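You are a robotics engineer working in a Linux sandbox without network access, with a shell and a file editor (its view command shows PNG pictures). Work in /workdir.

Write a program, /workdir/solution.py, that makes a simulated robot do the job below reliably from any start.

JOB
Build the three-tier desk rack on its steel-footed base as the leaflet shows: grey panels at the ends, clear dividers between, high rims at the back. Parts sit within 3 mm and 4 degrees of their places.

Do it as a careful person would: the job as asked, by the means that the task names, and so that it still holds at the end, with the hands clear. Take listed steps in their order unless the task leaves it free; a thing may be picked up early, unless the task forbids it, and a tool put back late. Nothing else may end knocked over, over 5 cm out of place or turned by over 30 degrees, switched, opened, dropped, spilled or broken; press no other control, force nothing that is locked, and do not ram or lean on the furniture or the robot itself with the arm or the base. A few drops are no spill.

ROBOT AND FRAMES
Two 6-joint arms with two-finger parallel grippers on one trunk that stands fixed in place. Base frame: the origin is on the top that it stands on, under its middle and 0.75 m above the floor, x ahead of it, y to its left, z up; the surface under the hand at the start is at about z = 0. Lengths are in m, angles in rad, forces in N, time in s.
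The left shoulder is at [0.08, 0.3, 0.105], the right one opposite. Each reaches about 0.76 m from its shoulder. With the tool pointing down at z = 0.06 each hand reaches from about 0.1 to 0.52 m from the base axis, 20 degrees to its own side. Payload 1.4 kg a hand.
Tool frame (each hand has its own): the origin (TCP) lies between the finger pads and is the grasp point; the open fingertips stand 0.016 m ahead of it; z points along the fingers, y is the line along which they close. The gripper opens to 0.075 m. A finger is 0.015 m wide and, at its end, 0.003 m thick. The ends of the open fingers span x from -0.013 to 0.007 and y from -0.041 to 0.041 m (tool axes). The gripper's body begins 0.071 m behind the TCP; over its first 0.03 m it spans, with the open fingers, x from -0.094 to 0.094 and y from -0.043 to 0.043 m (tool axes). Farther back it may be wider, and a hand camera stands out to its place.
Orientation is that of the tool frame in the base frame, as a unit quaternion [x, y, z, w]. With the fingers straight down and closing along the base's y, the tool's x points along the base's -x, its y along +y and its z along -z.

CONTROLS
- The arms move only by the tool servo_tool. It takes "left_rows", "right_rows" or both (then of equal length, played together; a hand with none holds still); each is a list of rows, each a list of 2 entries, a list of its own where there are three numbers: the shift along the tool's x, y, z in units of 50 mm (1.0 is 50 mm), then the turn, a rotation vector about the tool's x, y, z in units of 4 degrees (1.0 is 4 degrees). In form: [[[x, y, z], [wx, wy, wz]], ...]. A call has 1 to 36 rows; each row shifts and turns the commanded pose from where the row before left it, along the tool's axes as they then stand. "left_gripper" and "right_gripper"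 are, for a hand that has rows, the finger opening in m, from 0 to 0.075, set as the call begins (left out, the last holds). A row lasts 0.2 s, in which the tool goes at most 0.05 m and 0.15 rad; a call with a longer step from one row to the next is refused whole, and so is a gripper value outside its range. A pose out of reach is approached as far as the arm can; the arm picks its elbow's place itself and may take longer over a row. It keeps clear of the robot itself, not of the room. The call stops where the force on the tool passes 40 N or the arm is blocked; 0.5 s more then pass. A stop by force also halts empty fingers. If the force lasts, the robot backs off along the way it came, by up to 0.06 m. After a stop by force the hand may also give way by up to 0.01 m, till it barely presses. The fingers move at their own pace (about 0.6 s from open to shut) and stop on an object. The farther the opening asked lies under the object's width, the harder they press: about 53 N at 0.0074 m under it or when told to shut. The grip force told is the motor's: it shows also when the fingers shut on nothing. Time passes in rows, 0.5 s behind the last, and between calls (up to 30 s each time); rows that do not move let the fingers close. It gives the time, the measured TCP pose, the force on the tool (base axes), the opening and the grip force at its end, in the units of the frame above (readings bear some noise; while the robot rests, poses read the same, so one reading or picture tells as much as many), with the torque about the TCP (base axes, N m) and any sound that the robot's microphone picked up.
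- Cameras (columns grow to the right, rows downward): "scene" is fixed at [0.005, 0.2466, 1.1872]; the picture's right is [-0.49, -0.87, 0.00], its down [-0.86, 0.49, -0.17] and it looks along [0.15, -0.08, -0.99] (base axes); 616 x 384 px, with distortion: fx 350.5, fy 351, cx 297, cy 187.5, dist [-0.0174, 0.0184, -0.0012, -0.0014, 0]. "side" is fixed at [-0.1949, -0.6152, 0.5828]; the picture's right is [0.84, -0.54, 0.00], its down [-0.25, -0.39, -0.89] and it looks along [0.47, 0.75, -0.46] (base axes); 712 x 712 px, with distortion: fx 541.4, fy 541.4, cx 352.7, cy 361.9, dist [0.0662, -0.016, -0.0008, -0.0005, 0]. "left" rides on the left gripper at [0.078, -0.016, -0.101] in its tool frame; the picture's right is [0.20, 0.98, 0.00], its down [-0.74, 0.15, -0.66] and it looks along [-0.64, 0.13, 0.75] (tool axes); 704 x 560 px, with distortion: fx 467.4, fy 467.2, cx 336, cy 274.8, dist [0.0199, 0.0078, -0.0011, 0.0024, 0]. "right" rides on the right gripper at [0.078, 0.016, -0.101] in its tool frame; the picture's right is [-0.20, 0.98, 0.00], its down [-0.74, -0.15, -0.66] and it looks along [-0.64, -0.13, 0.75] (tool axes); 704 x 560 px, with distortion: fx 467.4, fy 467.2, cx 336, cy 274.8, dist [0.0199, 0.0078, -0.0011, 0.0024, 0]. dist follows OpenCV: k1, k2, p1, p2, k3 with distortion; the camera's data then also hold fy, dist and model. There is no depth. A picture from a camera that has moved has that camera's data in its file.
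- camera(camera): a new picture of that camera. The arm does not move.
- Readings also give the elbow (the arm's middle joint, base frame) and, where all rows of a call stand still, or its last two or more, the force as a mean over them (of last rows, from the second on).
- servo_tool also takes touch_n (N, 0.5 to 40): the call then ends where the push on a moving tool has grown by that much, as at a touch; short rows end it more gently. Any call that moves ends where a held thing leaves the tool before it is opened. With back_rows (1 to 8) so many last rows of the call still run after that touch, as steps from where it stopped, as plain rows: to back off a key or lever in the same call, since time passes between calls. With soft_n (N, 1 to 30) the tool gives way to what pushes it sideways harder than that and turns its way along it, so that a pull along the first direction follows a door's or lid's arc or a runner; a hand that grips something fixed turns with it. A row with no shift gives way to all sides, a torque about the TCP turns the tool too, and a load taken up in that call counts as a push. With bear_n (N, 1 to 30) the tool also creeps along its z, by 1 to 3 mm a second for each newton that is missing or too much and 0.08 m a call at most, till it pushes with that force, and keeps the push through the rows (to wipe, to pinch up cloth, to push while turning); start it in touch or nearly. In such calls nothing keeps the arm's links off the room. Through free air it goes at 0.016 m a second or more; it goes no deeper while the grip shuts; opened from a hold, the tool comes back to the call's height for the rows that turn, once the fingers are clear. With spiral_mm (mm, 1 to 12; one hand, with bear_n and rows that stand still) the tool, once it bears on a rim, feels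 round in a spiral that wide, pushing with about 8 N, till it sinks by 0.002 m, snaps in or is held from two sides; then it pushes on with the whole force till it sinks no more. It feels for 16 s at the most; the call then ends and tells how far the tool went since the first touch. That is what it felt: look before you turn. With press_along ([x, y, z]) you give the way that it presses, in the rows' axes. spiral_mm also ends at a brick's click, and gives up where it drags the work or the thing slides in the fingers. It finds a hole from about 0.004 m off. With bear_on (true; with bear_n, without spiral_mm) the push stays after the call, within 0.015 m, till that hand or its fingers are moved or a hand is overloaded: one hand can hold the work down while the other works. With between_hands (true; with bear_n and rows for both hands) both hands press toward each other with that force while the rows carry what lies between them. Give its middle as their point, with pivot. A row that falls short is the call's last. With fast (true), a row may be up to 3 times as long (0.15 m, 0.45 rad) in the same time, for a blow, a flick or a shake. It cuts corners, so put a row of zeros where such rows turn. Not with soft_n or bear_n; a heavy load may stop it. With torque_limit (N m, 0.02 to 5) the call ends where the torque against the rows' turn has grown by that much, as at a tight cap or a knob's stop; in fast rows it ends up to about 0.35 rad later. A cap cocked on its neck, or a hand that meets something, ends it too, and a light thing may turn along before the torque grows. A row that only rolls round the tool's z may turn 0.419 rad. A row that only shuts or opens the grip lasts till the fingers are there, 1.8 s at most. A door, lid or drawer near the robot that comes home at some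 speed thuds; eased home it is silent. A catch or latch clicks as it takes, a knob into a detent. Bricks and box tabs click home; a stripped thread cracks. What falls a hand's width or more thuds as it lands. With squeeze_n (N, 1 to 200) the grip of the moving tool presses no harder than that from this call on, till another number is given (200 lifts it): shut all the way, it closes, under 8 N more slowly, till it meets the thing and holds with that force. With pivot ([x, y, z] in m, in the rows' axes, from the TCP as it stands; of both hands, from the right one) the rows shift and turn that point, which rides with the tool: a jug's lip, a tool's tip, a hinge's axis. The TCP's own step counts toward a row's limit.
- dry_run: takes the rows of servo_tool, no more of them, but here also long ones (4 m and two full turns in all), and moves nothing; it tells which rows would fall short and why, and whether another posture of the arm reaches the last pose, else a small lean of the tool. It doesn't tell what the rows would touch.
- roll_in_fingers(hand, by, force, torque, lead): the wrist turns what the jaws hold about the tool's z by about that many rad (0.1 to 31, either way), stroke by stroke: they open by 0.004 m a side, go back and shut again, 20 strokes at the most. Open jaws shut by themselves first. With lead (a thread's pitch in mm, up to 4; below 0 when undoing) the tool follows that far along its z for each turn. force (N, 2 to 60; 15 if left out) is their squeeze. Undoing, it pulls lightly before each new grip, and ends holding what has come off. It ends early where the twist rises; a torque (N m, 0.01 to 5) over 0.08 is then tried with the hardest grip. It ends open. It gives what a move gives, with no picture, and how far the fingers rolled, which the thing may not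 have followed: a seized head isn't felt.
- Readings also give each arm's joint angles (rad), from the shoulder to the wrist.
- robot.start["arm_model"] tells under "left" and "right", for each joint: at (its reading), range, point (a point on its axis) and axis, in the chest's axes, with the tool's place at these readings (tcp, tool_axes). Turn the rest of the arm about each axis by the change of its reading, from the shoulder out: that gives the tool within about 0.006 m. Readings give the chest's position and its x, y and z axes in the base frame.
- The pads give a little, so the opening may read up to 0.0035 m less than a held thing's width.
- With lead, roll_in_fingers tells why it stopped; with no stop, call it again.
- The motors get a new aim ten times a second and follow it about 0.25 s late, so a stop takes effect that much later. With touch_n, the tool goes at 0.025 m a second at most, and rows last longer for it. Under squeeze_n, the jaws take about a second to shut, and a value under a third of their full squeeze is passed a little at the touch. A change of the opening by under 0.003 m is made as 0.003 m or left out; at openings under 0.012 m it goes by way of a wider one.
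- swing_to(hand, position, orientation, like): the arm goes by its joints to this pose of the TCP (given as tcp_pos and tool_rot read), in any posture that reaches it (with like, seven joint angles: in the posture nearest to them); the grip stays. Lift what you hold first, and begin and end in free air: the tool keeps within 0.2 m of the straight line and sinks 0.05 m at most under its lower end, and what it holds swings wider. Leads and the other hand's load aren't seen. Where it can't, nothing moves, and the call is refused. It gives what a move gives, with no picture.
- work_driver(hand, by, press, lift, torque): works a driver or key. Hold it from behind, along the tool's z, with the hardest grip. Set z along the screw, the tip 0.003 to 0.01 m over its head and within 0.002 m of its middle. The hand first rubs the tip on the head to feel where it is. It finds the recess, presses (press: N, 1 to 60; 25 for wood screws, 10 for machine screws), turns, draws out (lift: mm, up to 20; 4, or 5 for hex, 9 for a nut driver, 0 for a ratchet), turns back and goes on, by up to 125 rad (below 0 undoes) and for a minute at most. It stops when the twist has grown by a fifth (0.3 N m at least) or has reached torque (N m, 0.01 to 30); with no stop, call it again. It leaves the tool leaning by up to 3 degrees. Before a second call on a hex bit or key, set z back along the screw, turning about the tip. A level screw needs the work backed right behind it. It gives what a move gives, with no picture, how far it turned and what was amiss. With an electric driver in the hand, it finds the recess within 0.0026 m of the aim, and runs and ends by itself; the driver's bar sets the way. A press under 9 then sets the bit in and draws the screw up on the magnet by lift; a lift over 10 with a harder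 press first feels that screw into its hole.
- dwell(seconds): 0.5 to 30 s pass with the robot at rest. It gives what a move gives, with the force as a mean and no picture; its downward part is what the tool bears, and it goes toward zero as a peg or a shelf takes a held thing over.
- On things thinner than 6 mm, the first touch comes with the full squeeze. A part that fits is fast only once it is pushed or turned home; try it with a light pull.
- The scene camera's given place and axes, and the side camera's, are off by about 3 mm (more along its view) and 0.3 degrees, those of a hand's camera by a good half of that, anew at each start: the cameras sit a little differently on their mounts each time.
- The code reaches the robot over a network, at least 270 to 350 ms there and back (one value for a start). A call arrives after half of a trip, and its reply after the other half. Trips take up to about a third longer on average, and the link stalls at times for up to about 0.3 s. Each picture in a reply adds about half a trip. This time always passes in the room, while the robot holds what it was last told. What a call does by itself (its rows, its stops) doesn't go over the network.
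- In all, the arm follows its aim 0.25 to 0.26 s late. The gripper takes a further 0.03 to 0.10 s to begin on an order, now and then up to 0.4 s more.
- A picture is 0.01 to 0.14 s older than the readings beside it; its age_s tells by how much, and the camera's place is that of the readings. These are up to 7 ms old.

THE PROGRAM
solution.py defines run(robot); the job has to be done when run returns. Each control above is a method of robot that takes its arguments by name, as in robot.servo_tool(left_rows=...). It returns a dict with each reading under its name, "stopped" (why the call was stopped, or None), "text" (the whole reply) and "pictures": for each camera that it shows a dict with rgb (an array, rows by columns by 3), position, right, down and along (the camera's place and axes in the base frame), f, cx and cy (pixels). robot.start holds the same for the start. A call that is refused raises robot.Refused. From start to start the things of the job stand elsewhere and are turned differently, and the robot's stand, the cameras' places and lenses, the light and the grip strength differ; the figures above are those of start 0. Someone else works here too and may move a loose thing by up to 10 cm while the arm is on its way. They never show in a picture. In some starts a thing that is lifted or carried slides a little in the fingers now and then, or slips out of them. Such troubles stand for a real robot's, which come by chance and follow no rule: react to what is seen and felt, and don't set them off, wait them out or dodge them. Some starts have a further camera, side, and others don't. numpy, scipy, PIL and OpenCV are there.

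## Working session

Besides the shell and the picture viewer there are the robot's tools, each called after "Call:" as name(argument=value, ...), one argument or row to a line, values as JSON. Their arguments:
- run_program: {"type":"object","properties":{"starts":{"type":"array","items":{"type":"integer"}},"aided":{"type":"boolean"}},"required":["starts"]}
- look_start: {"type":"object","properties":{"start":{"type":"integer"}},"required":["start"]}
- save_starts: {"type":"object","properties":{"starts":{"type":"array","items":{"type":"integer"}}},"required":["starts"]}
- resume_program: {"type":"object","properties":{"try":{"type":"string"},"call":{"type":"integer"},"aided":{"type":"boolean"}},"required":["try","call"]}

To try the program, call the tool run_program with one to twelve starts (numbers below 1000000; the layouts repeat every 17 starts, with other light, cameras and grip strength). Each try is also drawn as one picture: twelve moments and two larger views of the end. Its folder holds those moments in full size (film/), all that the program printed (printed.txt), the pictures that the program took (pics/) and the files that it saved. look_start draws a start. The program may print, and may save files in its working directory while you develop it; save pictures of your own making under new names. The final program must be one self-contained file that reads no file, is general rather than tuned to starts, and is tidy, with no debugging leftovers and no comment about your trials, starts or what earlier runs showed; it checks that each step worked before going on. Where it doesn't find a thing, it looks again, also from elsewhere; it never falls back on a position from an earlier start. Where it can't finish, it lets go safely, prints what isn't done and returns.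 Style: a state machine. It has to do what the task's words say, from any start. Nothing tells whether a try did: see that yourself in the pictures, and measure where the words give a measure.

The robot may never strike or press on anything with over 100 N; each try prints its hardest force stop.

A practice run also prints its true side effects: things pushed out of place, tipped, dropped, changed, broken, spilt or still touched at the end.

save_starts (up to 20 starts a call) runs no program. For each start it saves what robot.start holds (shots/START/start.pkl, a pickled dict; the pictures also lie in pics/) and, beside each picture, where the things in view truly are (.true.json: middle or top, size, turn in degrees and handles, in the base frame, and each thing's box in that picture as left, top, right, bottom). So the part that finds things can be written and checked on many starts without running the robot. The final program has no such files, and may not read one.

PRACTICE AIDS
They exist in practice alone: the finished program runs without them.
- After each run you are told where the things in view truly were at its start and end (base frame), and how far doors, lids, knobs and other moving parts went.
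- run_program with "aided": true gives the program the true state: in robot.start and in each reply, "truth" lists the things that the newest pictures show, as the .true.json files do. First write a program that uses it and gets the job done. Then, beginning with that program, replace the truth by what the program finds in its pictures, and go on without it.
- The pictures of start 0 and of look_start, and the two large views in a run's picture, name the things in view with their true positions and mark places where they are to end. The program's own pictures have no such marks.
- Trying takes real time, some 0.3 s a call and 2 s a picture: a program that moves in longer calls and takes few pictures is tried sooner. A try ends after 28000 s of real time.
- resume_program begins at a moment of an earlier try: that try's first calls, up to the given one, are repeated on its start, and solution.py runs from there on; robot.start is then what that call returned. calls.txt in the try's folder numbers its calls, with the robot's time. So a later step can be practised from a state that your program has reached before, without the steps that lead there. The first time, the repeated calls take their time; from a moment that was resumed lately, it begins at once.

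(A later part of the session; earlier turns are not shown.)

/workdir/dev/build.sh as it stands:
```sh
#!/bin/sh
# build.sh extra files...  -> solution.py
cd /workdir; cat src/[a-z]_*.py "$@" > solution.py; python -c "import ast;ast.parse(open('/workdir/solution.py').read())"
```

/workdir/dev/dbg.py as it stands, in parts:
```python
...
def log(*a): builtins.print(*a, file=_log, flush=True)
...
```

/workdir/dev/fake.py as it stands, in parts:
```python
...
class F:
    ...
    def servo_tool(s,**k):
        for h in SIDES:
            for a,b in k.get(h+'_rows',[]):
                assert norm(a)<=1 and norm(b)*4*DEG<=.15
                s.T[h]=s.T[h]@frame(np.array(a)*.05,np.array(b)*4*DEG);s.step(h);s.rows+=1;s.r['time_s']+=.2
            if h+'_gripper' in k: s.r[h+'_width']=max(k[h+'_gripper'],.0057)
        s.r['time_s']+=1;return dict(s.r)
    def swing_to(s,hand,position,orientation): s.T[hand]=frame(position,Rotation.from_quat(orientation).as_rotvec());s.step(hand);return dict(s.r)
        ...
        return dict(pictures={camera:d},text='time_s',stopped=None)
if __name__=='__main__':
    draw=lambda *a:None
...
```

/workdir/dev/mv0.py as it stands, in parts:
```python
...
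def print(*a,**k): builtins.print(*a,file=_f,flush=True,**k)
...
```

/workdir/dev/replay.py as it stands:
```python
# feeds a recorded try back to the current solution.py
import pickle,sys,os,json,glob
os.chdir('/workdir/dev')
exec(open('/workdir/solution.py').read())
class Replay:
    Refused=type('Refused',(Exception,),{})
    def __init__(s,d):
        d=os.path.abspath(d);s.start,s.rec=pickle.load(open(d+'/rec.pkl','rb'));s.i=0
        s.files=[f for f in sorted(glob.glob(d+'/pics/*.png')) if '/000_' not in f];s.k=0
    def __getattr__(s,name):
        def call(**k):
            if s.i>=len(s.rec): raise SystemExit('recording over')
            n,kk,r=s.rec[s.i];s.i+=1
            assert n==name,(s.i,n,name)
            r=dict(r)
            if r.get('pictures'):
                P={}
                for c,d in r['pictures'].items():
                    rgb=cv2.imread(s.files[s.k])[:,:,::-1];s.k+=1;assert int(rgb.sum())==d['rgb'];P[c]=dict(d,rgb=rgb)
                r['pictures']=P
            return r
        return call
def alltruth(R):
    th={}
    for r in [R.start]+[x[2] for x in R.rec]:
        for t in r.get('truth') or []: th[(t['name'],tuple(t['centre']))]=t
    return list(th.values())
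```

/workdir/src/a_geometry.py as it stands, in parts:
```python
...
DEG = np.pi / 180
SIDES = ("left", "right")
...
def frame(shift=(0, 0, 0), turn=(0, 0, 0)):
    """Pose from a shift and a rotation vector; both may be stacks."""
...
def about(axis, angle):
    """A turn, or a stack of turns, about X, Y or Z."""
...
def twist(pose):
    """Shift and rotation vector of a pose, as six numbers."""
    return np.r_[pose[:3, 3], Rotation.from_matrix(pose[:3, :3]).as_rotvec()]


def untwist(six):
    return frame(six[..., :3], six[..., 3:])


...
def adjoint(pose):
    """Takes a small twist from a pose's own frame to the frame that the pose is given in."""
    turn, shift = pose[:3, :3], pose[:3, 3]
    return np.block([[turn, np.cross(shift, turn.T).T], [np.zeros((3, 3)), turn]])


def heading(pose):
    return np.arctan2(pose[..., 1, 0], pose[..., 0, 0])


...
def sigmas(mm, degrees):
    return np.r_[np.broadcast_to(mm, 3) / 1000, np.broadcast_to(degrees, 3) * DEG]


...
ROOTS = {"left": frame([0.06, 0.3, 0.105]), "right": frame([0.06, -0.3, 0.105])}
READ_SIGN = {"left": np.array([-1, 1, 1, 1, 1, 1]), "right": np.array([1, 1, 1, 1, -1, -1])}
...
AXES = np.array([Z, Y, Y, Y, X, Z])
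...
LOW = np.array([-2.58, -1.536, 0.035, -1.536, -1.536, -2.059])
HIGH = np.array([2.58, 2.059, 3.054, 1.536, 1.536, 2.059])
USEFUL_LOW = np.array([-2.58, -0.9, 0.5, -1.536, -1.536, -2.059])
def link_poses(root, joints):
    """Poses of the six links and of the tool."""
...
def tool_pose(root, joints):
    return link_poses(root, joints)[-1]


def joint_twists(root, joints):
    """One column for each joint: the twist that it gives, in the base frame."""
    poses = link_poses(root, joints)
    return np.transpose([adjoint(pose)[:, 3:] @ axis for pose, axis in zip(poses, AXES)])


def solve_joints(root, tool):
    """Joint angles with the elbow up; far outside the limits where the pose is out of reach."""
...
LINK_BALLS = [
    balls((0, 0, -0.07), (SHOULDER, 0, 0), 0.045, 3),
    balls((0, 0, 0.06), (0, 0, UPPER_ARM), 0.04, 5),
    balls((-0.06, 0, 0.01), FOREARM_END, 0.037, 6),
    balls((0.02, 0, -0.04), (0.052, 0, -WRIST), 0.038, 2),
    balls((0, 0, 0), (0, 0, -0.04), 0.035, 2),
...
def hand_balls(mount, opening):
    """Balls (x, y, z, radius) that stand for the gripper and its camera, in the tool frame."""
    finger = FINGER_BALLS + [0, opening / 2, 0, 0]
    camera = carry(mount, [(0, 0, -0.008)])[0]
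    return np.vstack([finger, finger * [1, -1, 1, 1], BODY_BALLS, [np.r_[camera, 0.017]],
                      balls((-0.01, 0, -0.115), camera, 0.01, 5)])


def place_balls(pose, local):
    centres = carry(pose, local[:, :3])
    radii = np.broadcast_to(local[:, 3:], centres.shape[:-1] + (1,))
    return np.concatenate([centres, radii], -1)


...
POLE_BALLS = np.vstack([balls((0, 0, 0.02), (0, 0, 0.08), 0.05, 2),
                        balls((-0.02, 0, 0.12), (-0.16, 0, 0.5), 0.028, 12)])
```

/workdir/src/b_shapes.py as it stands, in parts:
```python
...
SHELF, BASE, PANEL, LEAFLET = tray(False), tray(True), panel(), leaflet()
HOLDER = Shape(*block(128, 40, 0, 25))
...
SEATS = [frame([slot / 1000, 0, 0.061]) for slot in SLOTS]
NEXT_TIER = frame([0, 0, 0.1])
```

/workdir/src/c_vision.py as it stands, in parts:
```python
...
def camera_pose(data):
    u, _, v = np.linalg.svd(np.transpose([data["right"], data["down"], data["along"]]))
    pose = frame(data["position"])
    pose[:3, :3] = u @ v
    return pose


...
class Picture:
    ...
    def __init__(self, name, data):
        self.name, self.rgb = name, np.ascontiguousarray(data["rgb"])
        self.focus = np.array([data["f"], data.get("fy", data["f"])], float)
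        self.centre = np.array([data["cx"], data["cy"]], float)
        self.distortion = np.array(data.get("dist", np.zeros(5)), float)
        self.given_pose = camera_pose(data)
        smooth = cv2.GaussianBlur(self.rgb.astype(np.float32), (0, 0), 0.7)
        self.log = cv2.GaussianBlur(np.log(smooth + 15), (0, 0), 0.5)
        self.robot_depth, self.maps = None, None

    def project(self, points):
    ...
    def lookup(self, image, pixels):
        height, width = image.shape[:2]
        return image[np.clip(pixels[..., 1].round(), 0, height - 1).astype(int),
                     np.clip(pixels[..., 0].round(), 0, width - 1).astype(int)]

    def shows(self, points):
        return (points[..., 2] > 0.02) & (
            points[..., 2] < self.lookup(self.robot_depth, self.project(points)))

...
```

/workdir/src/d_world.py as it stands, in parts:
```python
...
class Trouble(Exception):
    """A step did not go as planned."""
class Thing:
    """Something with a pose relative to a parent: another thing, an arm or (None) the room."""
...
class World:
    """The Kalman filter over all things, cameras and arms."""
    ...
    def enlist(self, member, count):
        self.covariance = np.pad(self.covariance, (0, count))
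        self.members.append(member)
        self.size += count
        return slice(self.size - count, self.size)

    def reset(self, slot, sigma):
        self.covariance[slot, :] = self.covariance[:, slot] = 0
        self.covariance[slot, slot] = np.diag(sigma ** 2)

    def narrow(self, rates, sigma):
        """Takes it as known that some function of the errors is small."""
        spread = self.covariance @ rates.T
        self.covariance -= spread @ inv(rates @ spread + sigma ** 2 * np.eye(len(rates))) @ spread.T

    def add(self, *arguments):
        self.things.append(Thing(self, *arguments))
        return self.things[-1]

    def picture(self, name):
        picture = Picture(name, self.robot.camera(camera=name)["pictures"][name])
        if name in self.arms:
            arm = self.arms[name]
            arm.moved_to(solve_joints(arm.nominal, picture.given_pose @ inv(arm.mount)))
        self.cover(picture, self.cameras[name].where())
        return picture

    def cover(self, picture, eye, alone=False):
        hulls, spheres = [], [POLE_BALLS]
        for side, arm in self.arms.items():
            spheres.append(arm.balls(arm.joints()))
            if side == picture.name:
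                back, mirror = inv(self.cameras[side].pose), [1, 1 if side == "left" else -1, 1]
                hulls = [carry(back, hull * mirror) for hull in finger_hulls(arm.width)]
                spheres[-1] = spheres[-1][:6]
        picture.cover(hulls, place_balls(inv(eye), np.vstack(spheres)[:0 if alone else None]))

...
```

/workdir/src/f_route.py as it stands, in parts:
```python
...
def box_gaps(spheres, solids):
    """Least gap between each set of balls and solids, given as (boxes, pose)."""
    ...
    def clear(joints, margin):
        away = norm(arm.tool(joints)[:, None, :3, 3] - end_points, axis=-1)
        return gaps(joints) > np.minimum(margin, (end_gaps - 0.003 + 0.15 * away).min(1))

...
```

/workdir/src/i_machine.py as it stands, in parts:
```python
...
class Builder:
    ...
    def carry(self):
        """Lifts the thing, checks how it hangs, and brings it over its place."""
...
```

View /tmp/m.png

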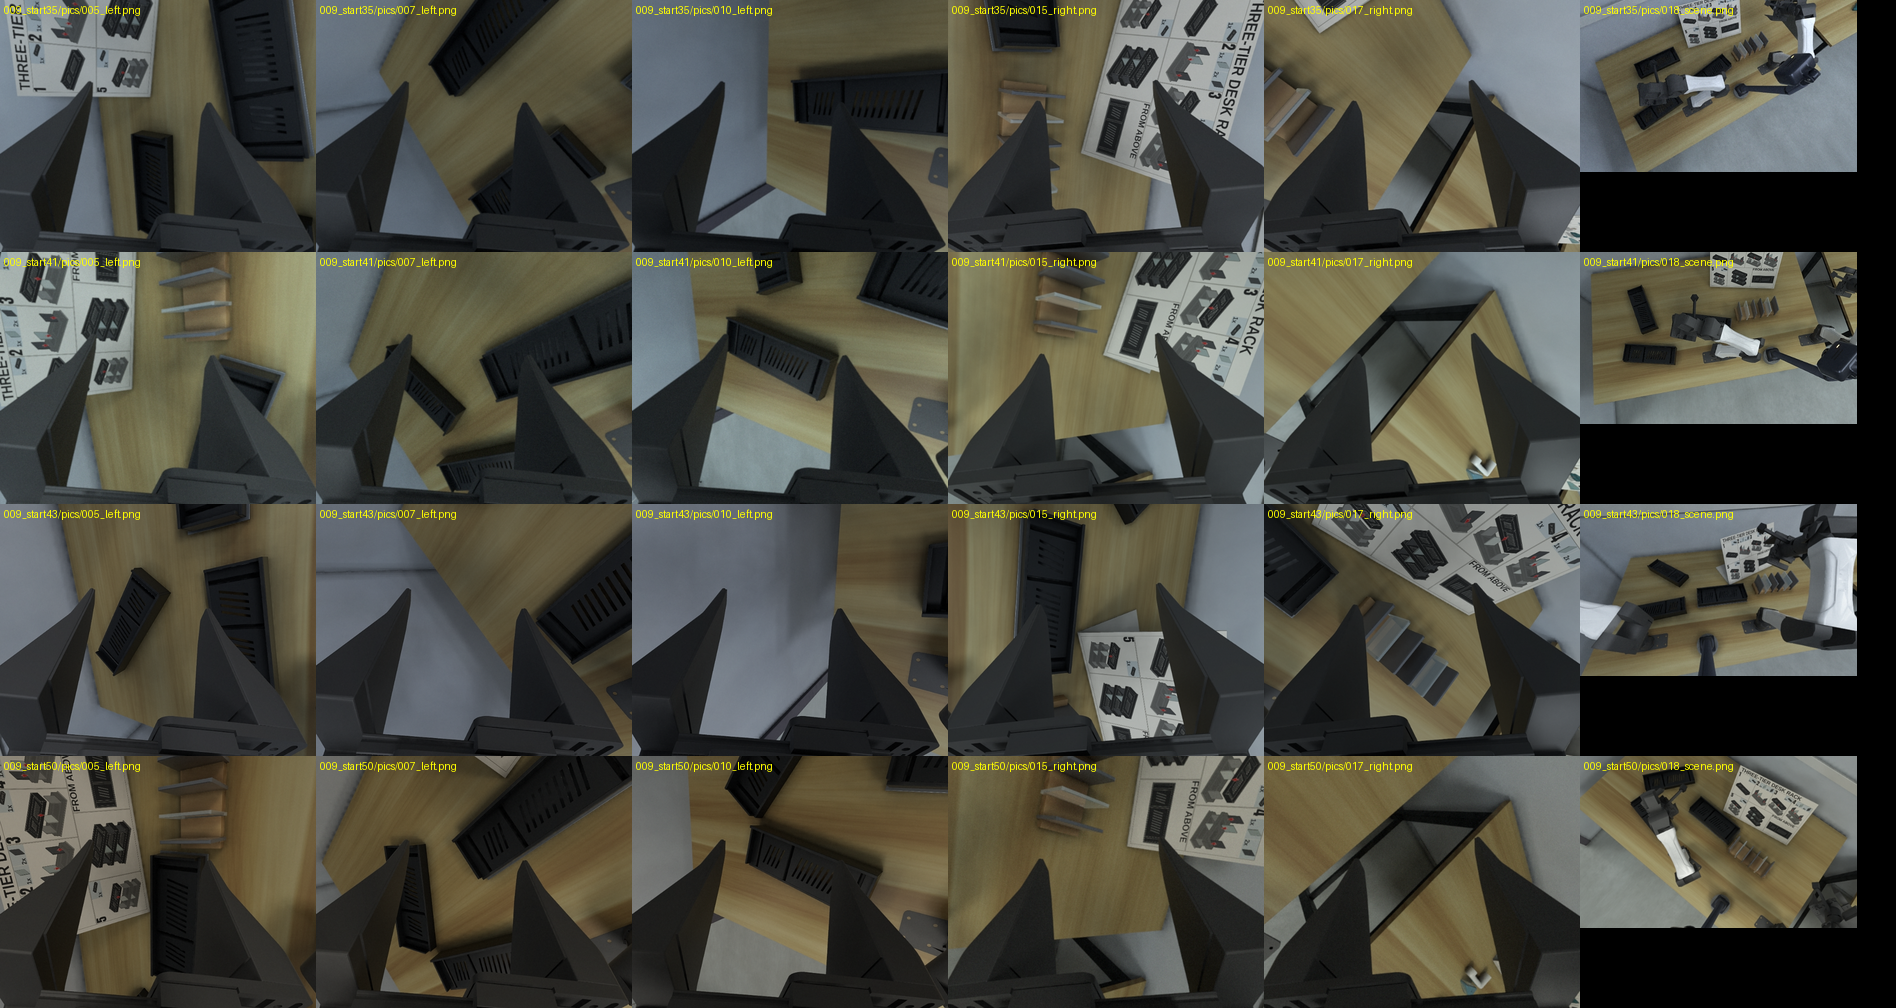

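```bash
cd /workdir && cp -r src src_v1 && sed -i 's/NEXT_TIER = frame(\[0, 0, 0.1\])/NEXT_TIER = frame([0, 0, 0.102])/' src/b_shapes.py && cat > src/e_arm.py <<'E'


# ---------------------------------------------------------------- moving one arm

WIDE_OPEN = 0.075
STIFFNESS = np.array([80, 80, 80, 20, 10, 10])
PLAY = np.array([5.5, 3, 3, 4.5, 9, 7.5]) / 1000
JITTER = np.array([1, 1.5, 1.5, 2, 2, 2]) / 1000
BACKLASH = np.array([0.28, 0, 0, 0, 0.1, 0.05]) * DEG
LINK_MASSES = [(1, 1.2, (0, 0, 0.13)), (2, 1.0, (-0.04, 0, 0.12)), (3, 0.45, (0.02, 0, -0.04)),
               (4, 0.4, (0, 0, -0.02)), (6, 0.6, (-0.035, 0, -0.085))]
WEIGHTS = {PANEL: (0.06, (0, 0, 0)), SHELF: (0.2, (0, 0.005, 0.02)), BASE: (0.65, (0, 0, 0))}
OFFSET_SIGMA = np.array([2, 2, 3, 3, 3, 3]) * DEG
SAG_SIGMA = np.array([0.01, 0.1, 0.2, 1, 1, 1]) * DEG
SLACK_SIGMA = np.array([0.2, 0.2, 0.2, 0.3, 0.3, 0.3]) * DEG
TYPICAL_JOINTS = np.array([(pan, *rest, 0, 0) for pan in (-0.7, 0.7)
                           for rest in ((0.1, 2, 1.1), (0.9, 1.2, 1))])
JOINT_SETS = np.array(list(itertools.product((0.0, 1.0), repeat=6)))


def weight_torques(root, joints, masses):
    poses, torque = link_poses(root, joints), np.zeros(6)
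    for link, mass, centre in masses:
        point = carry(poses[link], [centre])[0]
        for j in range(min(link + 1, 6)):
            moment = np.cross(point - poses[j][:3, 3], -9.8 * mass * Z)
            torque[j] += moment @ poses[j][:3, :3] @ AXES[j]
    return torque


class Friction:
    """Learns how far each joint's aim has to lead: a bias, and a share of the usual play."""

    def __init__(self):
        self.state = np.tile([0.0, 1.0], (6, 1))
        self.covariance = np.tile(np.diag([0.003, 0.3]) ** 2, (6, 1, 1))

    def lead(self, play):
        return self.state[:, 0] + self.state[:, 1] * play

    def forget(self, drift):
        self.covariance[:, 0, 0] += drift ** 2
        self.covariance[:, 1, 1] += 0.04 ** 2

    def learn(self, play, lead, known):
        rates = np.c_[np.ones(6), play] * known[:, None]
        spread = np.einsum("jab,jb->ja", self.covariance, rates)
        gain = spread / ((spread * rates).sum(1) + JITTER ** 2)[:, None]
        self.state += gain * np.clip(lead - self.lead(play), -0.01, 0.01)[:, None]
        self.state = np.clip(self.state, [-0.04, 0.3], [0.04, 2.5])
        self.covariance -= gain[:, :, None] * spread[:, None]


class Arm:
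    """One arm. Its true joint angles are the read ones plus an offset, a sag under weight, a
    backlash and a slack that changes as it moves; the read ones trail the aim by some play."""

    def __init__(self, world, side):
        self.world, self.side, self.nominal, start = world, side, ROOTS[side], world.robot.start
        self.root = Thing(world, "root", None, self.nominal, sigmas(6, 1))
        self.slot, self.errors = world.enlist(self, 24), np.r_[np.zeros(12), BACKLASH, np.zeros(6)]
        world.reset(self.slot, np.r_[OFFSET_SIGMA, SAG_SIGMA, 0.45 * BACKLASH, SLACK_SIGMA])
        self.friction, self.load = Friction(), None
        self.way, self.flank = np.zeros((2, 6))
        for self.read in TYPICAL_JOINTS:
            world.narrow((adjoint(frame(-self.where()[:3, 3])) @ self.sensitivity())[:3], 0.025)
        tool = frame(start[f"{side}_tcp_pos"],
                     Rotation.from_quat(start[f"{side}_tool_rot"]).as_rotvec())
        self.mount = inv(tool) @ camera_pose(start["pictures"][side])
        self.read = solve_joints(self.nominal, tool)
        self.width, self.opening = start[f"{side}_width"], WIDE_OPEN
        self.aim, self.adrift = self.read.copy(), True

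    @property
    def other(self):
        return next(arm for arm in self.world.arms.values() if arm is not self)

    def payload(self):
        if self.load is None:
            return []
        mass, centre = WEIGHTS[self.load.shape]
        return [(6, mass, carry(self.load.pose, [centre])[0])]

    def torques(self, joints):
        return weight_torques(self.nominal, joints, LINK_MASSES + self.payload())

    def droop(self, joints):
        return weight_torques(self.nominal, joints, self.payload()) / STIFFNESS

    def play(self, joints):
        return PLAY + 0.18 * abs(self.torques(joints)) / STIFFNESS

    def error_terms(self, joints, flank):
        return np.c_[np.eye(6), np.diag(self.torques(joints)), np.diag(flank), np.eye(6)]

    def joints(self):
        return self.read + self.error_terms(self.read, self.flank) @ self.errors

    def tool(self, joints):
        return tool_pose(self.root.pose, joints)

    def solve(self, tool):
        return solve_joints(self.root.pose, tool)

    def leeway(self, joints):
        """How far true joint angles are from the nearest limit."""
        read = joints - (self.joints() - self.read)
        return np.minimum(read - USEFUL_LOW, HIGH - read).min(-1)

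    def where(self):
        return self.tool(self.joints())

    def sensitivity(self):
        rates = self.root.sensitivity()
        rates[:, self.slot] = (joint_twists(self.root.pose, self.joints())
                               @ self.error_terms(self.read, self.flank))
        return rates

    def nudge(self, change):
        self.errors += change
        self.errors[12:18] = np.maximum(self.errors[12:18], 0)

    def balls(self, joints, opening=None):
        hand = hand_balls(self.mount, self.width if opening is None else opening)
        return np.concatenate([place_balls(pose, local) for pose, local in
                               zip(link_poses(self.root.pose, joints), LINK_BALLS + [hand])], -2)

    def moved_to(self, read):
        """Takes a new reading; the farther the arm went, the less is known of its slack."""
        step = read - self.read
        kept = np.exp(-np.minimum(abs(step), 0.02) * 10 - norm(step) * 2)
        slack, covariance = slice(self.slot.stop - 6, self.slot.stop), self.world.covariance
        covariance[slack, :] *= kept[:, None]
        covariance[:, slack] *= kept
        covariance[slack, slack] += np.diag((1 - kept ** 2) * SLACK_SIGMA ** 2)
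        self.errors[-6:] *= kept
        self.flank = np.clip(self.flank - step / np.maximum(self.errors[12:18], 0.001), -1, 1)
        self.read = read

    def take(self, reply, passed=()):
        angles = np.array(reply[f"{self.side}_joint angles"])[[0, 1, 3, 4, 5, 6]]
        self.width = reply[f"{self.side}_width"]
        stopped = reply["stopped"] or "out of reach" in reply["text"]
        for read in () if stopped else passed:
            self.moved_to(read)
        self.moved_to((angles - [0, 0, 0, 0, np.pi / 2, 0]) * READ_SIGN[self.side])
        if stopped:
            self.aim, self.way, self.adrift = self.read.copy(), np.zeros(6), True
            raise Trouble(f"the {self.side} arm stopped: {reply['stopped'] or 'out of reach'}")

    def anchor(self):
        """Makes the robot's commanded pose known again."""
        pose = tool_pose(self.nominal, self.aim)
        self.take(self.world.robot.swing_to(
            hand=self.side, position=pose[:3, 3].tolist(),
            orientation=Rotation.from_matrix(pose[:3, :3]).as_quat().tolist()))
        self.adrift = False

    def send(self, aims, rest=1, passed=()):
        """Plays joint aims as rows of the tool, and some still rows after them."""
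        rows, last = [], tool_pose(self.nominal, self.aim)
        if self.adrift:
            self.anchor()
        for aim in aims:
            aim = np.clip(aim, LOW + 0.012, HIGH - 0.012)
            step = twist(inv(last) @ tool_pose(self.nominal, aim))
            count = int(max(norm(step[:3]) / 0.045, norm(step[3:]) / 0.14)) + 1
            for pose in tool_pose(self.nominal, np.linspace(self.aim, aim, count + 1)[1:]):
                step, last = twist(inv(last) @ pose), pose
                rows.append([(step[:3] / 0.05).tolist(), (step[3:] / (4 * DEG)).tolist()])
            self.aim = aim
        rows += [[[0, 0, 0], [0, 0, 0]]] * rest
        for i in range(0, len(rows), 36):
            reply = self.world.robot.servo_tool(**{f"{self.side}_rows": rows[i:i + 36],
                                                   f"{self.side}_gripper": self.opening})
            self.take(reply, passed if i + 36 >= len(rows) else ())

    def follow(self, path, rest=1, free=True):
        """Moves through true joint angles, taking up the play wherever a joint turns back.
        `free` tells that nothing is touched, so that the friction can be learnt."""
        aims, reads, before, last, flank = [], [], self.read, self.joints(), self.flank
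        lead, driven = self.aim - self.read + self.droop(last), np.zeros(6, bool)
        for joints in path:
            moves = abs(joints - last) > 0.0008
            self.way = np.where(moves, np.sign(joints - last), self.way)
            last, flank = np.where(moves, joints, last), np.where(moves, -self.way, flank)
            lead = np.where(moves, self.friction.lead(self.way * self.play(joints)), lead)
            reads.append(last - self.error_terms(last, flank) @ self.errors)
            aims.append(reads[-1] + lead - self.droop(joints))
            driven |= moves
        self.send(aims, rest, reads[:-3] if norm(reads[-1] - before) > 0.1 else ())
        self.friction.forget(0.0004 + 0.003 * min(norm(self.read - before), 1))
        if free:
            stuck = abs(self.read - before) < 0.0005
            lead = self.aim - self.read + self.droop(last) + 0.0015 * self.way * stuck
            self.friction.learn(self.way * self.play(last), lead, driven)

    def relax(self):
        """Stops pushing and bearing."""
        self.way = np.zeros(6)
        self.send([self.read + self.friction.lead(0) - self.droop(self.read)])

    def line(self, goal, step):
        """Joint angles along the straight way from where the tool is to a pose."""
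        start = self.where()
        change = twist(inv(start) @ goal)
        count = int(max(norm(change[:3]), 0.25 * norm(change[3:])) / step) + 1
        shares = np.r_[np.arange(1, count), count - 0.25, count] / count
        path = self.solve(start @ untwist(np.outer(shares, change)))
        if not self.leeway(path).min() > -0.1:
            raise Trouble(f"the {self.side} arm cannot reach")
        return path

    def thrifty(self, goal, pivot, tolerance):
        """Joint angles that come near a pose most surely: each joint that has to move, and more
        so one that has to turn back, adds an error of its own. The tolerance is that of a
        pivot in the tool's frame."""
        now, wanted = self.joints(), self.solve(goal)
        rates = adjoint(inv(goal @ pivot)) @ joint_twists(self.root.pose, wanted)
        rates = np.r_[rates / tolerance[:, None], np.eye(6) / 0.04]
        steps = np.linalg.pinv(rates * JOINT_SETS[:, None]) @ rates @ (wanted - now) * JOINT_SETS
        jitter = JOINT_SETS * (JITTER + (steps * self.way <= 0) * (0.5 * JITTER + 0.25 * BACKLASH))
        cost = (norm((wanted - now - steps) @ rates.T, axis=1) ** 2
                + jitter ** 2 @ (rates ** 2).sum(0))
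        return now + steps[cost.argmin()]

    def glide(self, goal, pivot, tolerance, step=0.01, rest=1, free=True):
        """Goes straight to a pose, with as few joints as will do."""
        now, end = self.joints(), self.thrifty(goal, pivot, tolerance)
        if abs(end - now).max() > 0.0008:
            self.follow(np.where(end == now, now, self.line(self.tool(end), step)), rest, free)

    def settle(self, goal, pivot, tolerance, tries=3):
        """Glides to a pose, and corrects till the readings agree."""
        for _ in range(tries):
            self.glide(goal, pivot, tolerance)
            if (abs(twist(inv(goal @ pivot) @ self.where() @ pivot)) < tolerance).all():
                break

    def set_fingers(self, opening, rows=3):
        self.opening = opening
        self.send([], rows)
E
grep -n "Refused\|swing" runs/010*/log.txt | head
```

```text
(no output)
```

```bash
cd /workdir && python - <<'E'
import re
s=open('src/e_arm.py').read()
s=s.replace('''        pose = tool_pose(self.nominal, self.aim)
        self.take(self.world.robot.swing_to(
            hand=self.side, position=pose[:3, 3].tolist(),
            orientation=Rotation.from_matrix(pose[:3, :3]).as_quat().tolist()))
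        self.adrift = False
''','''        pose = tool_pose(self.nominal, self.aim)
        try:
            reply = self.world.robot.swing_to(
                hand=self.side, position=pose[:3, 3].tolist(),
                orientation=Rotation.from_matrix(pose[:3, :3]).as_quat().tolist())
        except self.world.robot.Refused:
            return
        self.adrift = False
        self.take(reply)
''')
s=s.replace('''        lead, driven = self.aim - self.read + self.droop(last), np.zeros(6, bool)
''','''        lead, driven, offset = self.aim - before + self.droop(last), np.zeros(6, bool), last - before
''').replace("self.error_terms(last, flank) @","self.error_terms(last - offset, flank) @")
open('src/e_arm.py','w').write(s)
s=open('src/d_world.py').read()
s=s.replace('''        hulls, spheres = [], [POLE_BALLS]
''','''        hulls, spheres, picture.eye = [], [POLE_BALLS], eye
''')
open('src/d_world.py','w').write(s)
s=open('src/c_vision.py').read()
s=s.replace("self.robot_depth, self.maps = None, None","self.eye, self.robot_depth, self.maps = None, None, None")
open('src/c_vision.py','w').write(s)
E
cat > src/h_survey.py <<'E'


# ---------------------------------------------------------------- finding things anywhere

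CELL = 0.006
GRID = np.stack(np.meshgrid(np.arange(-0.15, 0.85, CELL), np.arange(-0.85, 1, CELL),
                            indexing="ij"), -1)


def patch(x, y, z=0.0):
    """Points that fill a level rectangle, given as two ranges."""
    axes = [np.linspace(*span, int(abs(span[1] - span[0]) / CELL) + 1) for span in (x, y)]
    return np.array([(u, v, z) for u in axes[0] for v in axes[1]])


def ring(x, y, width, z=0.0):
    points = patch((-x - width, x + width), (-y - width, y + width), z)
    return points[(abs(points[:, :2]) > [x, y]).any(1)]


def sample(picture, image, points):
    """An image's values where some points of the room show, and whether they do."""
    seen = carry(inv(picture.eye), points)
    return picture.lookup(image, picture.project(seen)), picture.shows(seen)


def tones(picture):
    """How black each pixel is, and how unlike the table top in colour, both from -1 to 1."""
    warmth, light = picture.log[..., 0] - picture.log[..., 2], picture.log.mean(2)
    values, shown = sample(picture, np.dstack([warmth, light]), patch((0, 0.55), (-0.4, 0.6)))
    values = values[shown] if shown.sum() > 50 else np.c_[warmth.ravel(), light.ravel()]
    table = np.median(values[values[:, 0] >= np.percentile(values[:, 0], 75)], 0)
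    bare = np.clip((0.6 - warmth / table[0]) / 0.2, -1, 1)
    black = np.clip((table[1] - light - 0.55) / 0.2, -1, 1)
    return {"bare": bare, "black": np.minimum(black, 2 * bare + 1), "pale": np.minimum(bare, -black)}
E
cat > dev/t30.py <<'E'
from fake import *
rows=[]
for n in [int(a) for a in sys.argv[1:]]:
    w=World(F(n));row=[]
    for name in ('scene','side'):
        p=w.lenses[name];w.cover(p,w.cameras[name].where());t=tones(p)
        pts=np.dstack([GRID,np.full(GRID.shape[:2],.028)])
        rgb,ok=sample(p,p.rgb,pts)
        f=sample(p,np.dstack([t['black'],t['bare'],t['pale']]),pts)[0]*ok[...,None]
        row+=[(rgb*(.5+.5*ok[...,None]))[::-1,::-1,::-1],(f*127+127)[::-1,::-1]]
    rows.append(np.hstack(row))
cv2.imwrite('/tmp/m.png',cv2.resize(np.vstack(rows).astype(np.uint8),None,fx=1.4,fy=1.4))
E
dev/build.sh dev/dbg.py && cd dev && python t30.py 0 2 7 9 12 15
```

```text
(no output)
```

View /tmp/m.png

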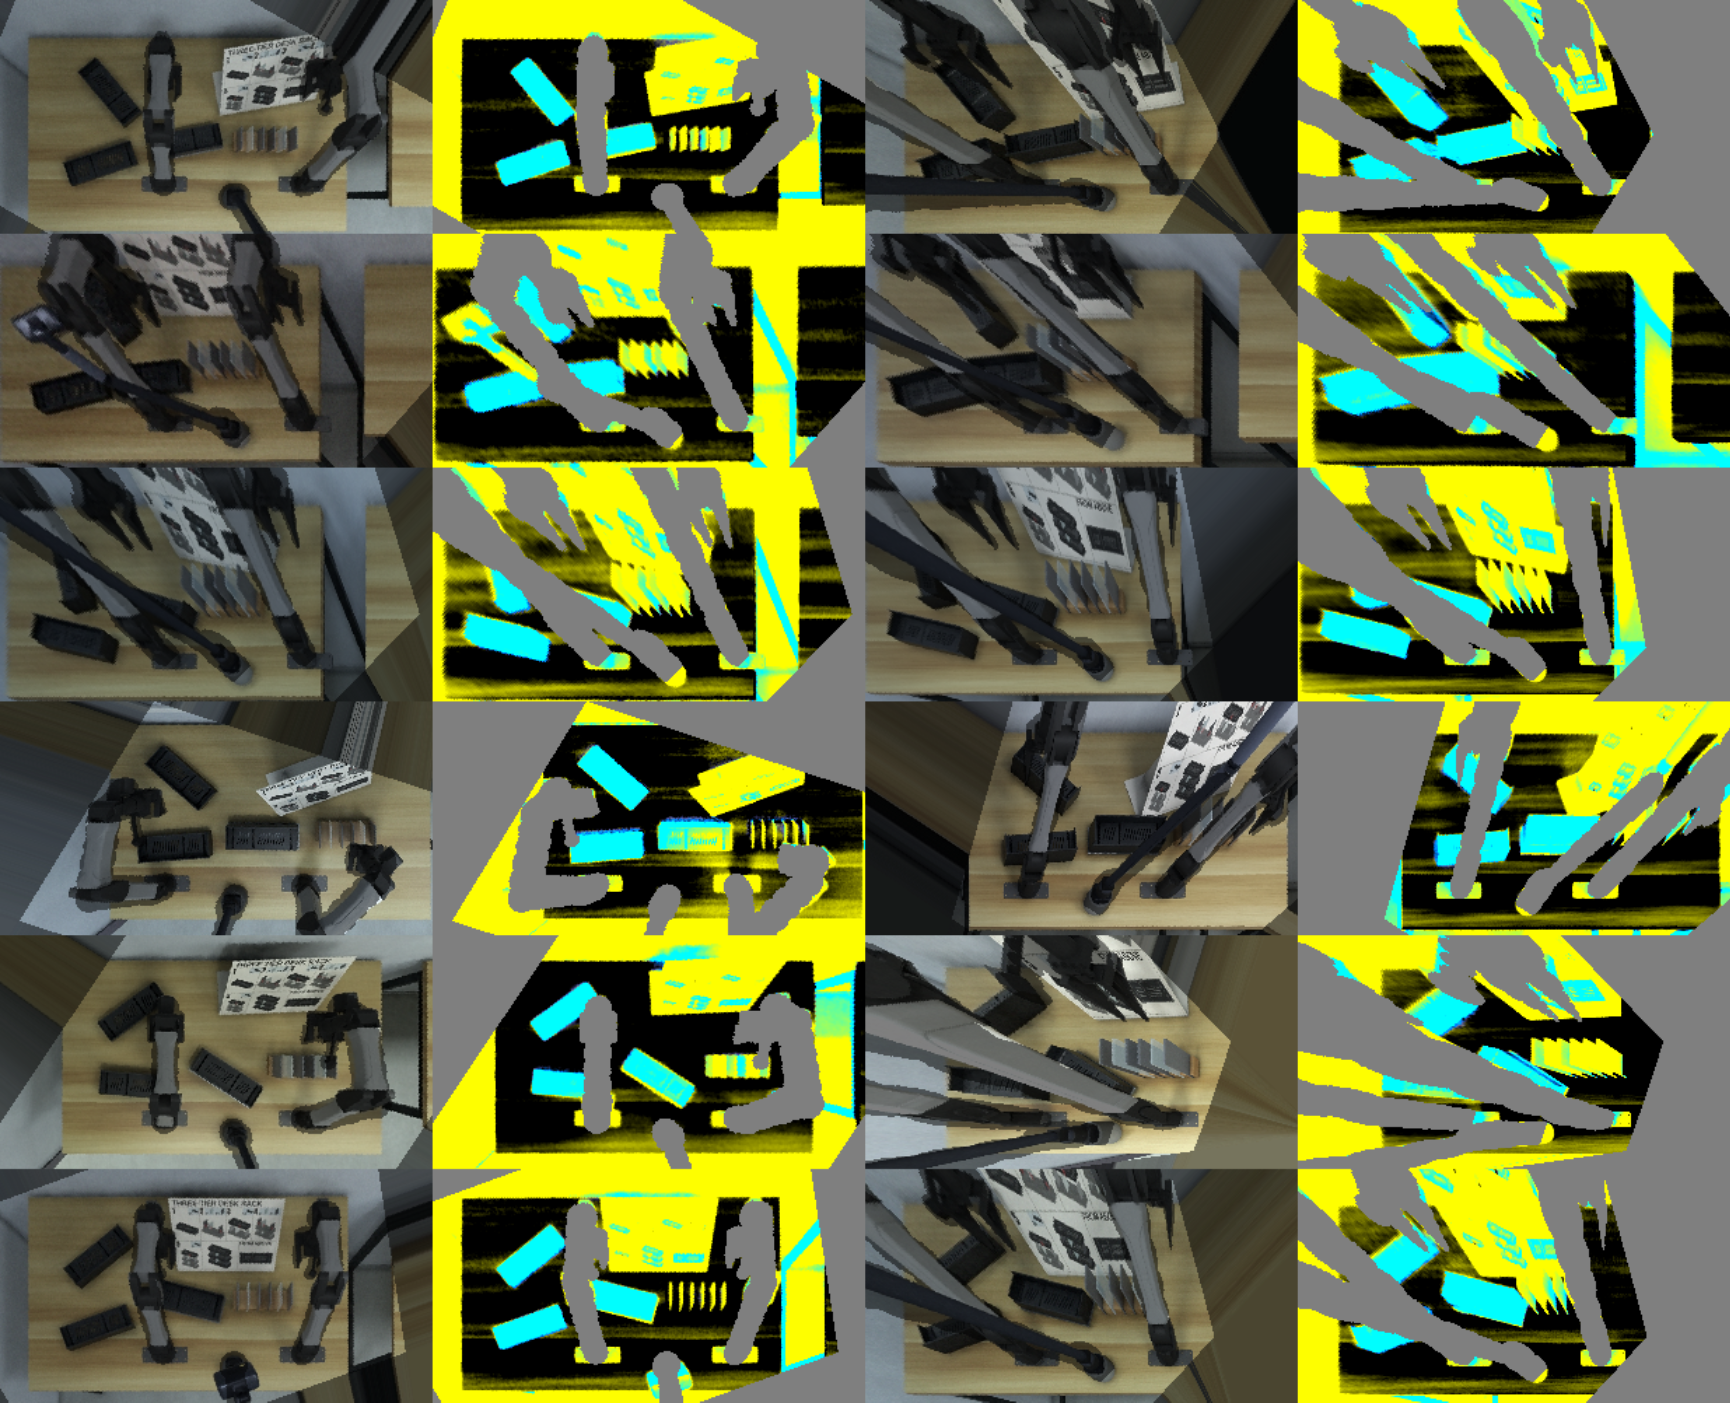

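```bash
cd /workdir && cat > src/h_survey.py <<'E'


# ---------------------------------------------------------------- finding things anywhere

CELL = 0.006
GRID = np.stack(np.meshgrid(np.arange(-0.1, 0.85, CELL), np.arange(-0.85, 1, CELL),
                            indexing="ij"), -1)


def patch(x, y, z=0.0):
    """Points that fill a level rectangle, given as two ranges."""
    axes = [np.linspace(*span, int(1.5 * (span[1] - span[0]) / CELL) + 1) for span in (x, y)]
    return np.array([(u, v, z) for u in axes[0] for v in axes[1]])


def ring(x, y, width, z=0.0):
    points = patch((-x - width, x + width), (-y - width, y + width), z)
    return points[(abs(points[:, :2]) > [x, y]).any(1)]


def card_line(x, z):
    y = -0.096 + 0.156 * z / 0.265
    return patch(x, (y - 0.004, y + 0.004), z)


def card_sides(z):
    return np.vstack([card_line((-0.25, -0.22), z), card_line((0.22, 0.25), z)])


SIGNS = {
    SHELF: [("black", patch((-0.146, 0.146), (-0.048, 0.048), 0.03), 0.5),
            ("bare", ring(0.155, 0.057, 0.018, 0.03), -0.5)],
    HOLDER: [("bare", np.vstack([patch((x - 0.002, x + 0.002), (-0.042, 0.042), z)
                                 for x in 0.044 * (np.arange(6) - 2.5)]), 0.25) for z in (0.03, 0.1)]
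    + [("bare", ring(0.118, 0.05, 0.025, z), -0.25) for z in (0.03, 0.1)],
    LEAFLET: [("bare", patch((-0.2, 0.2), (-0.094, -0.07)), 0.2),
              ("bare", patch((-0.2, 0.2), (-0.125, -0.1)), -0.2)]
    + [sign for z in (0.03, 0.1, 0.24) for sign in (("pale", card_line((-0.205, 0.205), z), 0.1),
                                                    ("pale", card_sides(z), -0.1))],
}


def sample(picture, image, points):
    """An image's values where some points of the room show, and whether they do."""
    seen = carry(inv(picture.eye), points)
    return picture.lookup(image, picture.project(seen)), picture.shows(seen)


def tones(picture):
    """For each pixel, from -1 to 1: how unlike the table top it is in colour, and how black."""
    blurred = cv2.GaussianBlur(picture.log, (0, 0), 3 if picture.name in SIDES else 0.5)
    both = np.dstack([blurred[..., 0] - blurred[..., 2], blurred.mean(2)])
    values, shown = sample(picture, both, patch((0, 0.55), (-0.4, 0.6)))
    values = values[shown] if shown.sum() > 50 else both.reshape(-1, 2)
    warmth, light = np.median(values[values[:, 0] >= np.percentile(values[:, 0], 75)], 0)
    return np.clip(np.dstack([0.55 - both[..., 0] / warmth, light - both[..., 1] - 0.5]) / 0.2, -1, 1)


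class Chart:
    """Maps of the table from above, at any height, fused from many pictures."""

    def __init__(self, pictures):
        self.views = [(picture, tones(picture)) for picture in pictures]
        self.layers = {}

    def layer(self, height):
        """A cell is empty if any picture shows the table through it, and 0 if none shows it."""
        if height not in self.layers:
            points = np.dstack([GRID, np.full(GRID.shape[:2], height)])
            values, shown = map(np.array, zip(*[sample(*view, points) for view in self.views]))
            bare = np.where(shown, values[..., 0], 1).min(0) * shown.any(0)
            black = (values[..., 1] * shown).sum(0) / np.maximum(shown.sum(0), 1)
            self.layers[height] = {"bare": bare, "black": np.minimum(bare, black),
                                   "pale": np.minimum(bare, 0.5 - black)}
        return self.layers[height]

    def match(self, signs, yaw):
        total = 0
        for tone, points, weight in signs:
            cells = np.round(carry(about(Z, yaw), points)[:, :2] / CELL).astype(int)
            reach = abs(cells).max()
            kernel = np.zeros((2 * reach + 1,) * 2, np.float32)
            np.add.at(kernel, tuple((cells + reach).T), weight / len(points))
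            total += cv2.filter2D(np.float32(self.layer(points[0, 2])[tone]), -1, kernel,
                                  borderType=cv2.BORDER_CONSTANT)
        return total

    def find(self, shape, others):
        """The likeliest pose of a shape on the table, away from other things; and its score."""
        yaws = np.arange(0, 360 if shape is LEAFLET else 180, 3) * DEG
        scores = np.array([self.match(SIGNS[shape], yaw) for yaw in yaws])
        centres = np.dstack([GRID, np.full(GRID.shape[:2] + (2,), 0.02)])[..., None, :]
        scores[:, box_gaps(centres, [(other.shape.boxes, other.where()) for other in others]) < 0.02] = 0
        k, i, j = np.unravel_index(scores.argmax(), scores.shape)
        return frame(np.r_[GRID[i, j], 0], yaws[k] * Z), scores.max()
E
cat > dev/t31.py <<'E'
from replay import *
from fake import F
def report(tag,w,pics,truth):
    c=Chart(pics);line=tag;t0=time.time()
    for shape,keys in [(SHELF,('shelf','base'))]*3+[(HOLDER,0),(LEAFLET,('leaflet',))]:
        pose,score=c.find(shape,w.things);w.add('x',shape,pose,sigmas(1,1))
        ts=[t for t in truth if any(k in t['name'] for k in keys)] if keys else [dict(centre=np.mean([t['centre'] for t in truth if 'grey' in t['name']],0),yaw=90)]
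        if not ts: line+=' | %.2f ?'%score;continue
        t=min(ts,key=lambda t:norm(t['centre'][:2]-pose[:2,3]));per=360 if shape is LEAFLET else 180
        line+=' | %.2f %3.0f %3.0f'%(score,1000*norm(t['centre'][:2]-pose[:2,3]),(heading(pose)/DEG-t['yaw']+per/2)%per-per/2)
    w.things.clear();print(line,'%.1fs'%(time.time()-t0),flush=True)
if __name__=='__main__':
  for n in range(int(sys.argv[1]),17,2):
    f=F(n);w=World(f);pics=[w.lenses[k] for k in ('scene','side')]
    for p in pics: w.cover(p,w.cameras[p.name].where())
    report('%2d scene'%n,w,pics[:1],f.start['truth']);report('%2d both '%n,w,pics,f.start['truth'])
E
dev/build.sh dev/dbg.py && cd dev && export OMP_NUM_THREADS=1 OPENBLAS_NUM_THREADS=1 && (python t31.py 0 > /tmp/a & python t31.py 1 > /tmp/b; wait; sort -n /tmp/a /tmp/b)
```

```text
 0 both  | 0.91   1  -1 | 0.89   2  -1 | 0.72   5  -2 | 0.76   7  -3 | 0.86   4   2 5.5s
 0 scene | 0.91   1  -1 | 0.89   5  -1 | 0.55  13   1 | 0.74   7  -0 | 0.73   9  -1 7.0s
 1 both  | 0.80   9  -1 | 0.76   4  -2 | 0.60  22 -14 | 0.57   1  -0 | 0.54   2  -1 6.4s
 1 scene | 0.82   9  -1 | 0.77   4   1 | 0.48   3  -2 | 0.56   1  -0 | 0.67   4  -1 7.6s
 2 both  | 0.59  37   4 | 0.56  26 -11 | 0.44  28 -18 | 0.48   6  -3 | 0.54 592  90 7.4s
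 2 scene | 0.55  26  -8 | 0.40  35   4 | 0.39  38 -18 | 0.46  10  -3 | 0.52 753 -66 6.8s
 3 both  | 0.90   1  -1 | 0.83   2   0 | 0.62  12   2 | 0.60   3  -3 | 0.70   7  -5 6.8s
 3 scene | 0.89   5  -1 | 0.84   2   0 | 0.67  12   2 | 0.63   3  -0 | 0.68   7  -5 6.8s
 4 both  | 0.82   8   3 | 0.59  19   1 | 0.55  14  -4 | 0.73   9   3 | 0.66   6   1 7.3s
 4 scene | 0.94   2   0 | 0.61  19   1 | 0.48   2   2 | 0.69   9   3 | 0.70   8   1 6.6s
 5 both  | 0.83   3   0 | 0.72  14   2 | 0.71  11   4 | 0.74   6   3 | 0.64  10  -2 7.3s
 5 scene | 0.70  14   2 | 0.68   8   1 | 0.56   9  -3 | 0.72   6   3 | 0.63  40  -2 6.9s
 6 both  | 0.97   5   0 | 0.94   7   0 | 0.79  12  -1 | 0.51 399  84 | 0.93   4   1 6.9s
 6 scene | 0.97   5   0 | 0.93   7   0 | 0.50  12   2 | 0.63   7  -0 | 0.87   4   1 5.7s
 7 both  | 0.77  35  -2 | 0.39  35  -1 | 0.32 178  80 | 0.33  11   6 | 0.48 494 -168 7.1s
 7 scene | 0.59  62  -5 | 0.31 563 -49 | 0.31  69  11 | 0.34 324 -39 | 0.48 494 -168 5.9s
 8 both  | 0.92   5  -1 | 0.83   2  -1 | 0.70   7  -1 | 0.70   3  -0 | 0.71  10  -2 5.3s
 8 scene | 0.93   4  -1 | 0.78   6   2 | 0.63   7  -1 | 0.70   3  -0 | 0.65  41  -2 6.0s
 9 both  | 0.91   7  -1 | 0.83   7  -1 | 0.42  10   4 | 0.61   4  -0 | 0.81  11  -2 6.4s
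 9 scene | 0.89   7  -1 | 0.71   7   2 | 0.32  10   4 | 0.60   9  -0 | 0.82  10  -2 6.9s
10 both  | 0.93   9  -0 | 0.82   7   0 | 0.68   1   0 | 0.67   4  -3 | 0.81   5   1 6.7s
10 scene | 0.94   9  -0 | 0.82   7   0 | 0.61   1   0 | 0.67   4   3 | 0.90   5   1 4.7s
11 both  | 0.88   5   2 | 0.78   8   0 | 0.72   6   0 | 0.62   3  -3 | 0.53   9  -2 5.3s
11 scene | 0.87   5   2 | 0.80  11   0 | 0.68   4  -3 | 0.63   3  -0 | 0.64   4   1 4.7s
12 both  | 0.78   6   0 | 0.78   3   0 | 0.65   8  -1 | 0.87   3   3 | 0.82   4  -3 6.6s
12 scene | 0.86   3   0 | 0.78   6   0 | 0.65   5  -1 | 0.75   6  -3 | 0.86   4  -3 5.1s
13 both  | 0.91   4  -1 | 0.66   3   1 | 0.53   9   5 | 0.62   1  -0 | 0.67   6  -0 6.1s
13 scene | 0.91   5  -1 | 0.68   3   1 | 0.50   7   5 | 0.59   1  -0 | 0.62   6  -0 6.4s
14 both  | 0.88   6  -2 | 0.64   7   2 | 0.64   5  -1 | 0.62   4  -0 | 0.75   9   1 5.9s
14 scene | 0.88   6  -2 | 0.69   7   2 | 0.65   5  -1 | 0.51   4   3 | 0.76   9   1 4.7s
15 both  | 0.93   7  -2 | 0.81   9   0 | 0.59  13  -1 | 0.62   6  -3 | 0.85   2   0 4.6s
15 scene | 0.93   7  -2 | 0.84   9   0 | 0.61  10  -4 | 0.67   6  -0 | 0.83   7   0 5.5s
16 both  | 0.92   5   2 | 0.71   7  -2 | 0.36  87 -33 | 0.65  53  -0 | 0.72   9  -2 4.4s
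16 scene | 0.94   5   2 | 0.72   7  -2 | 0.38  47   6 | 0.65  53  -0 | 0.66   9   1 4.5s
```

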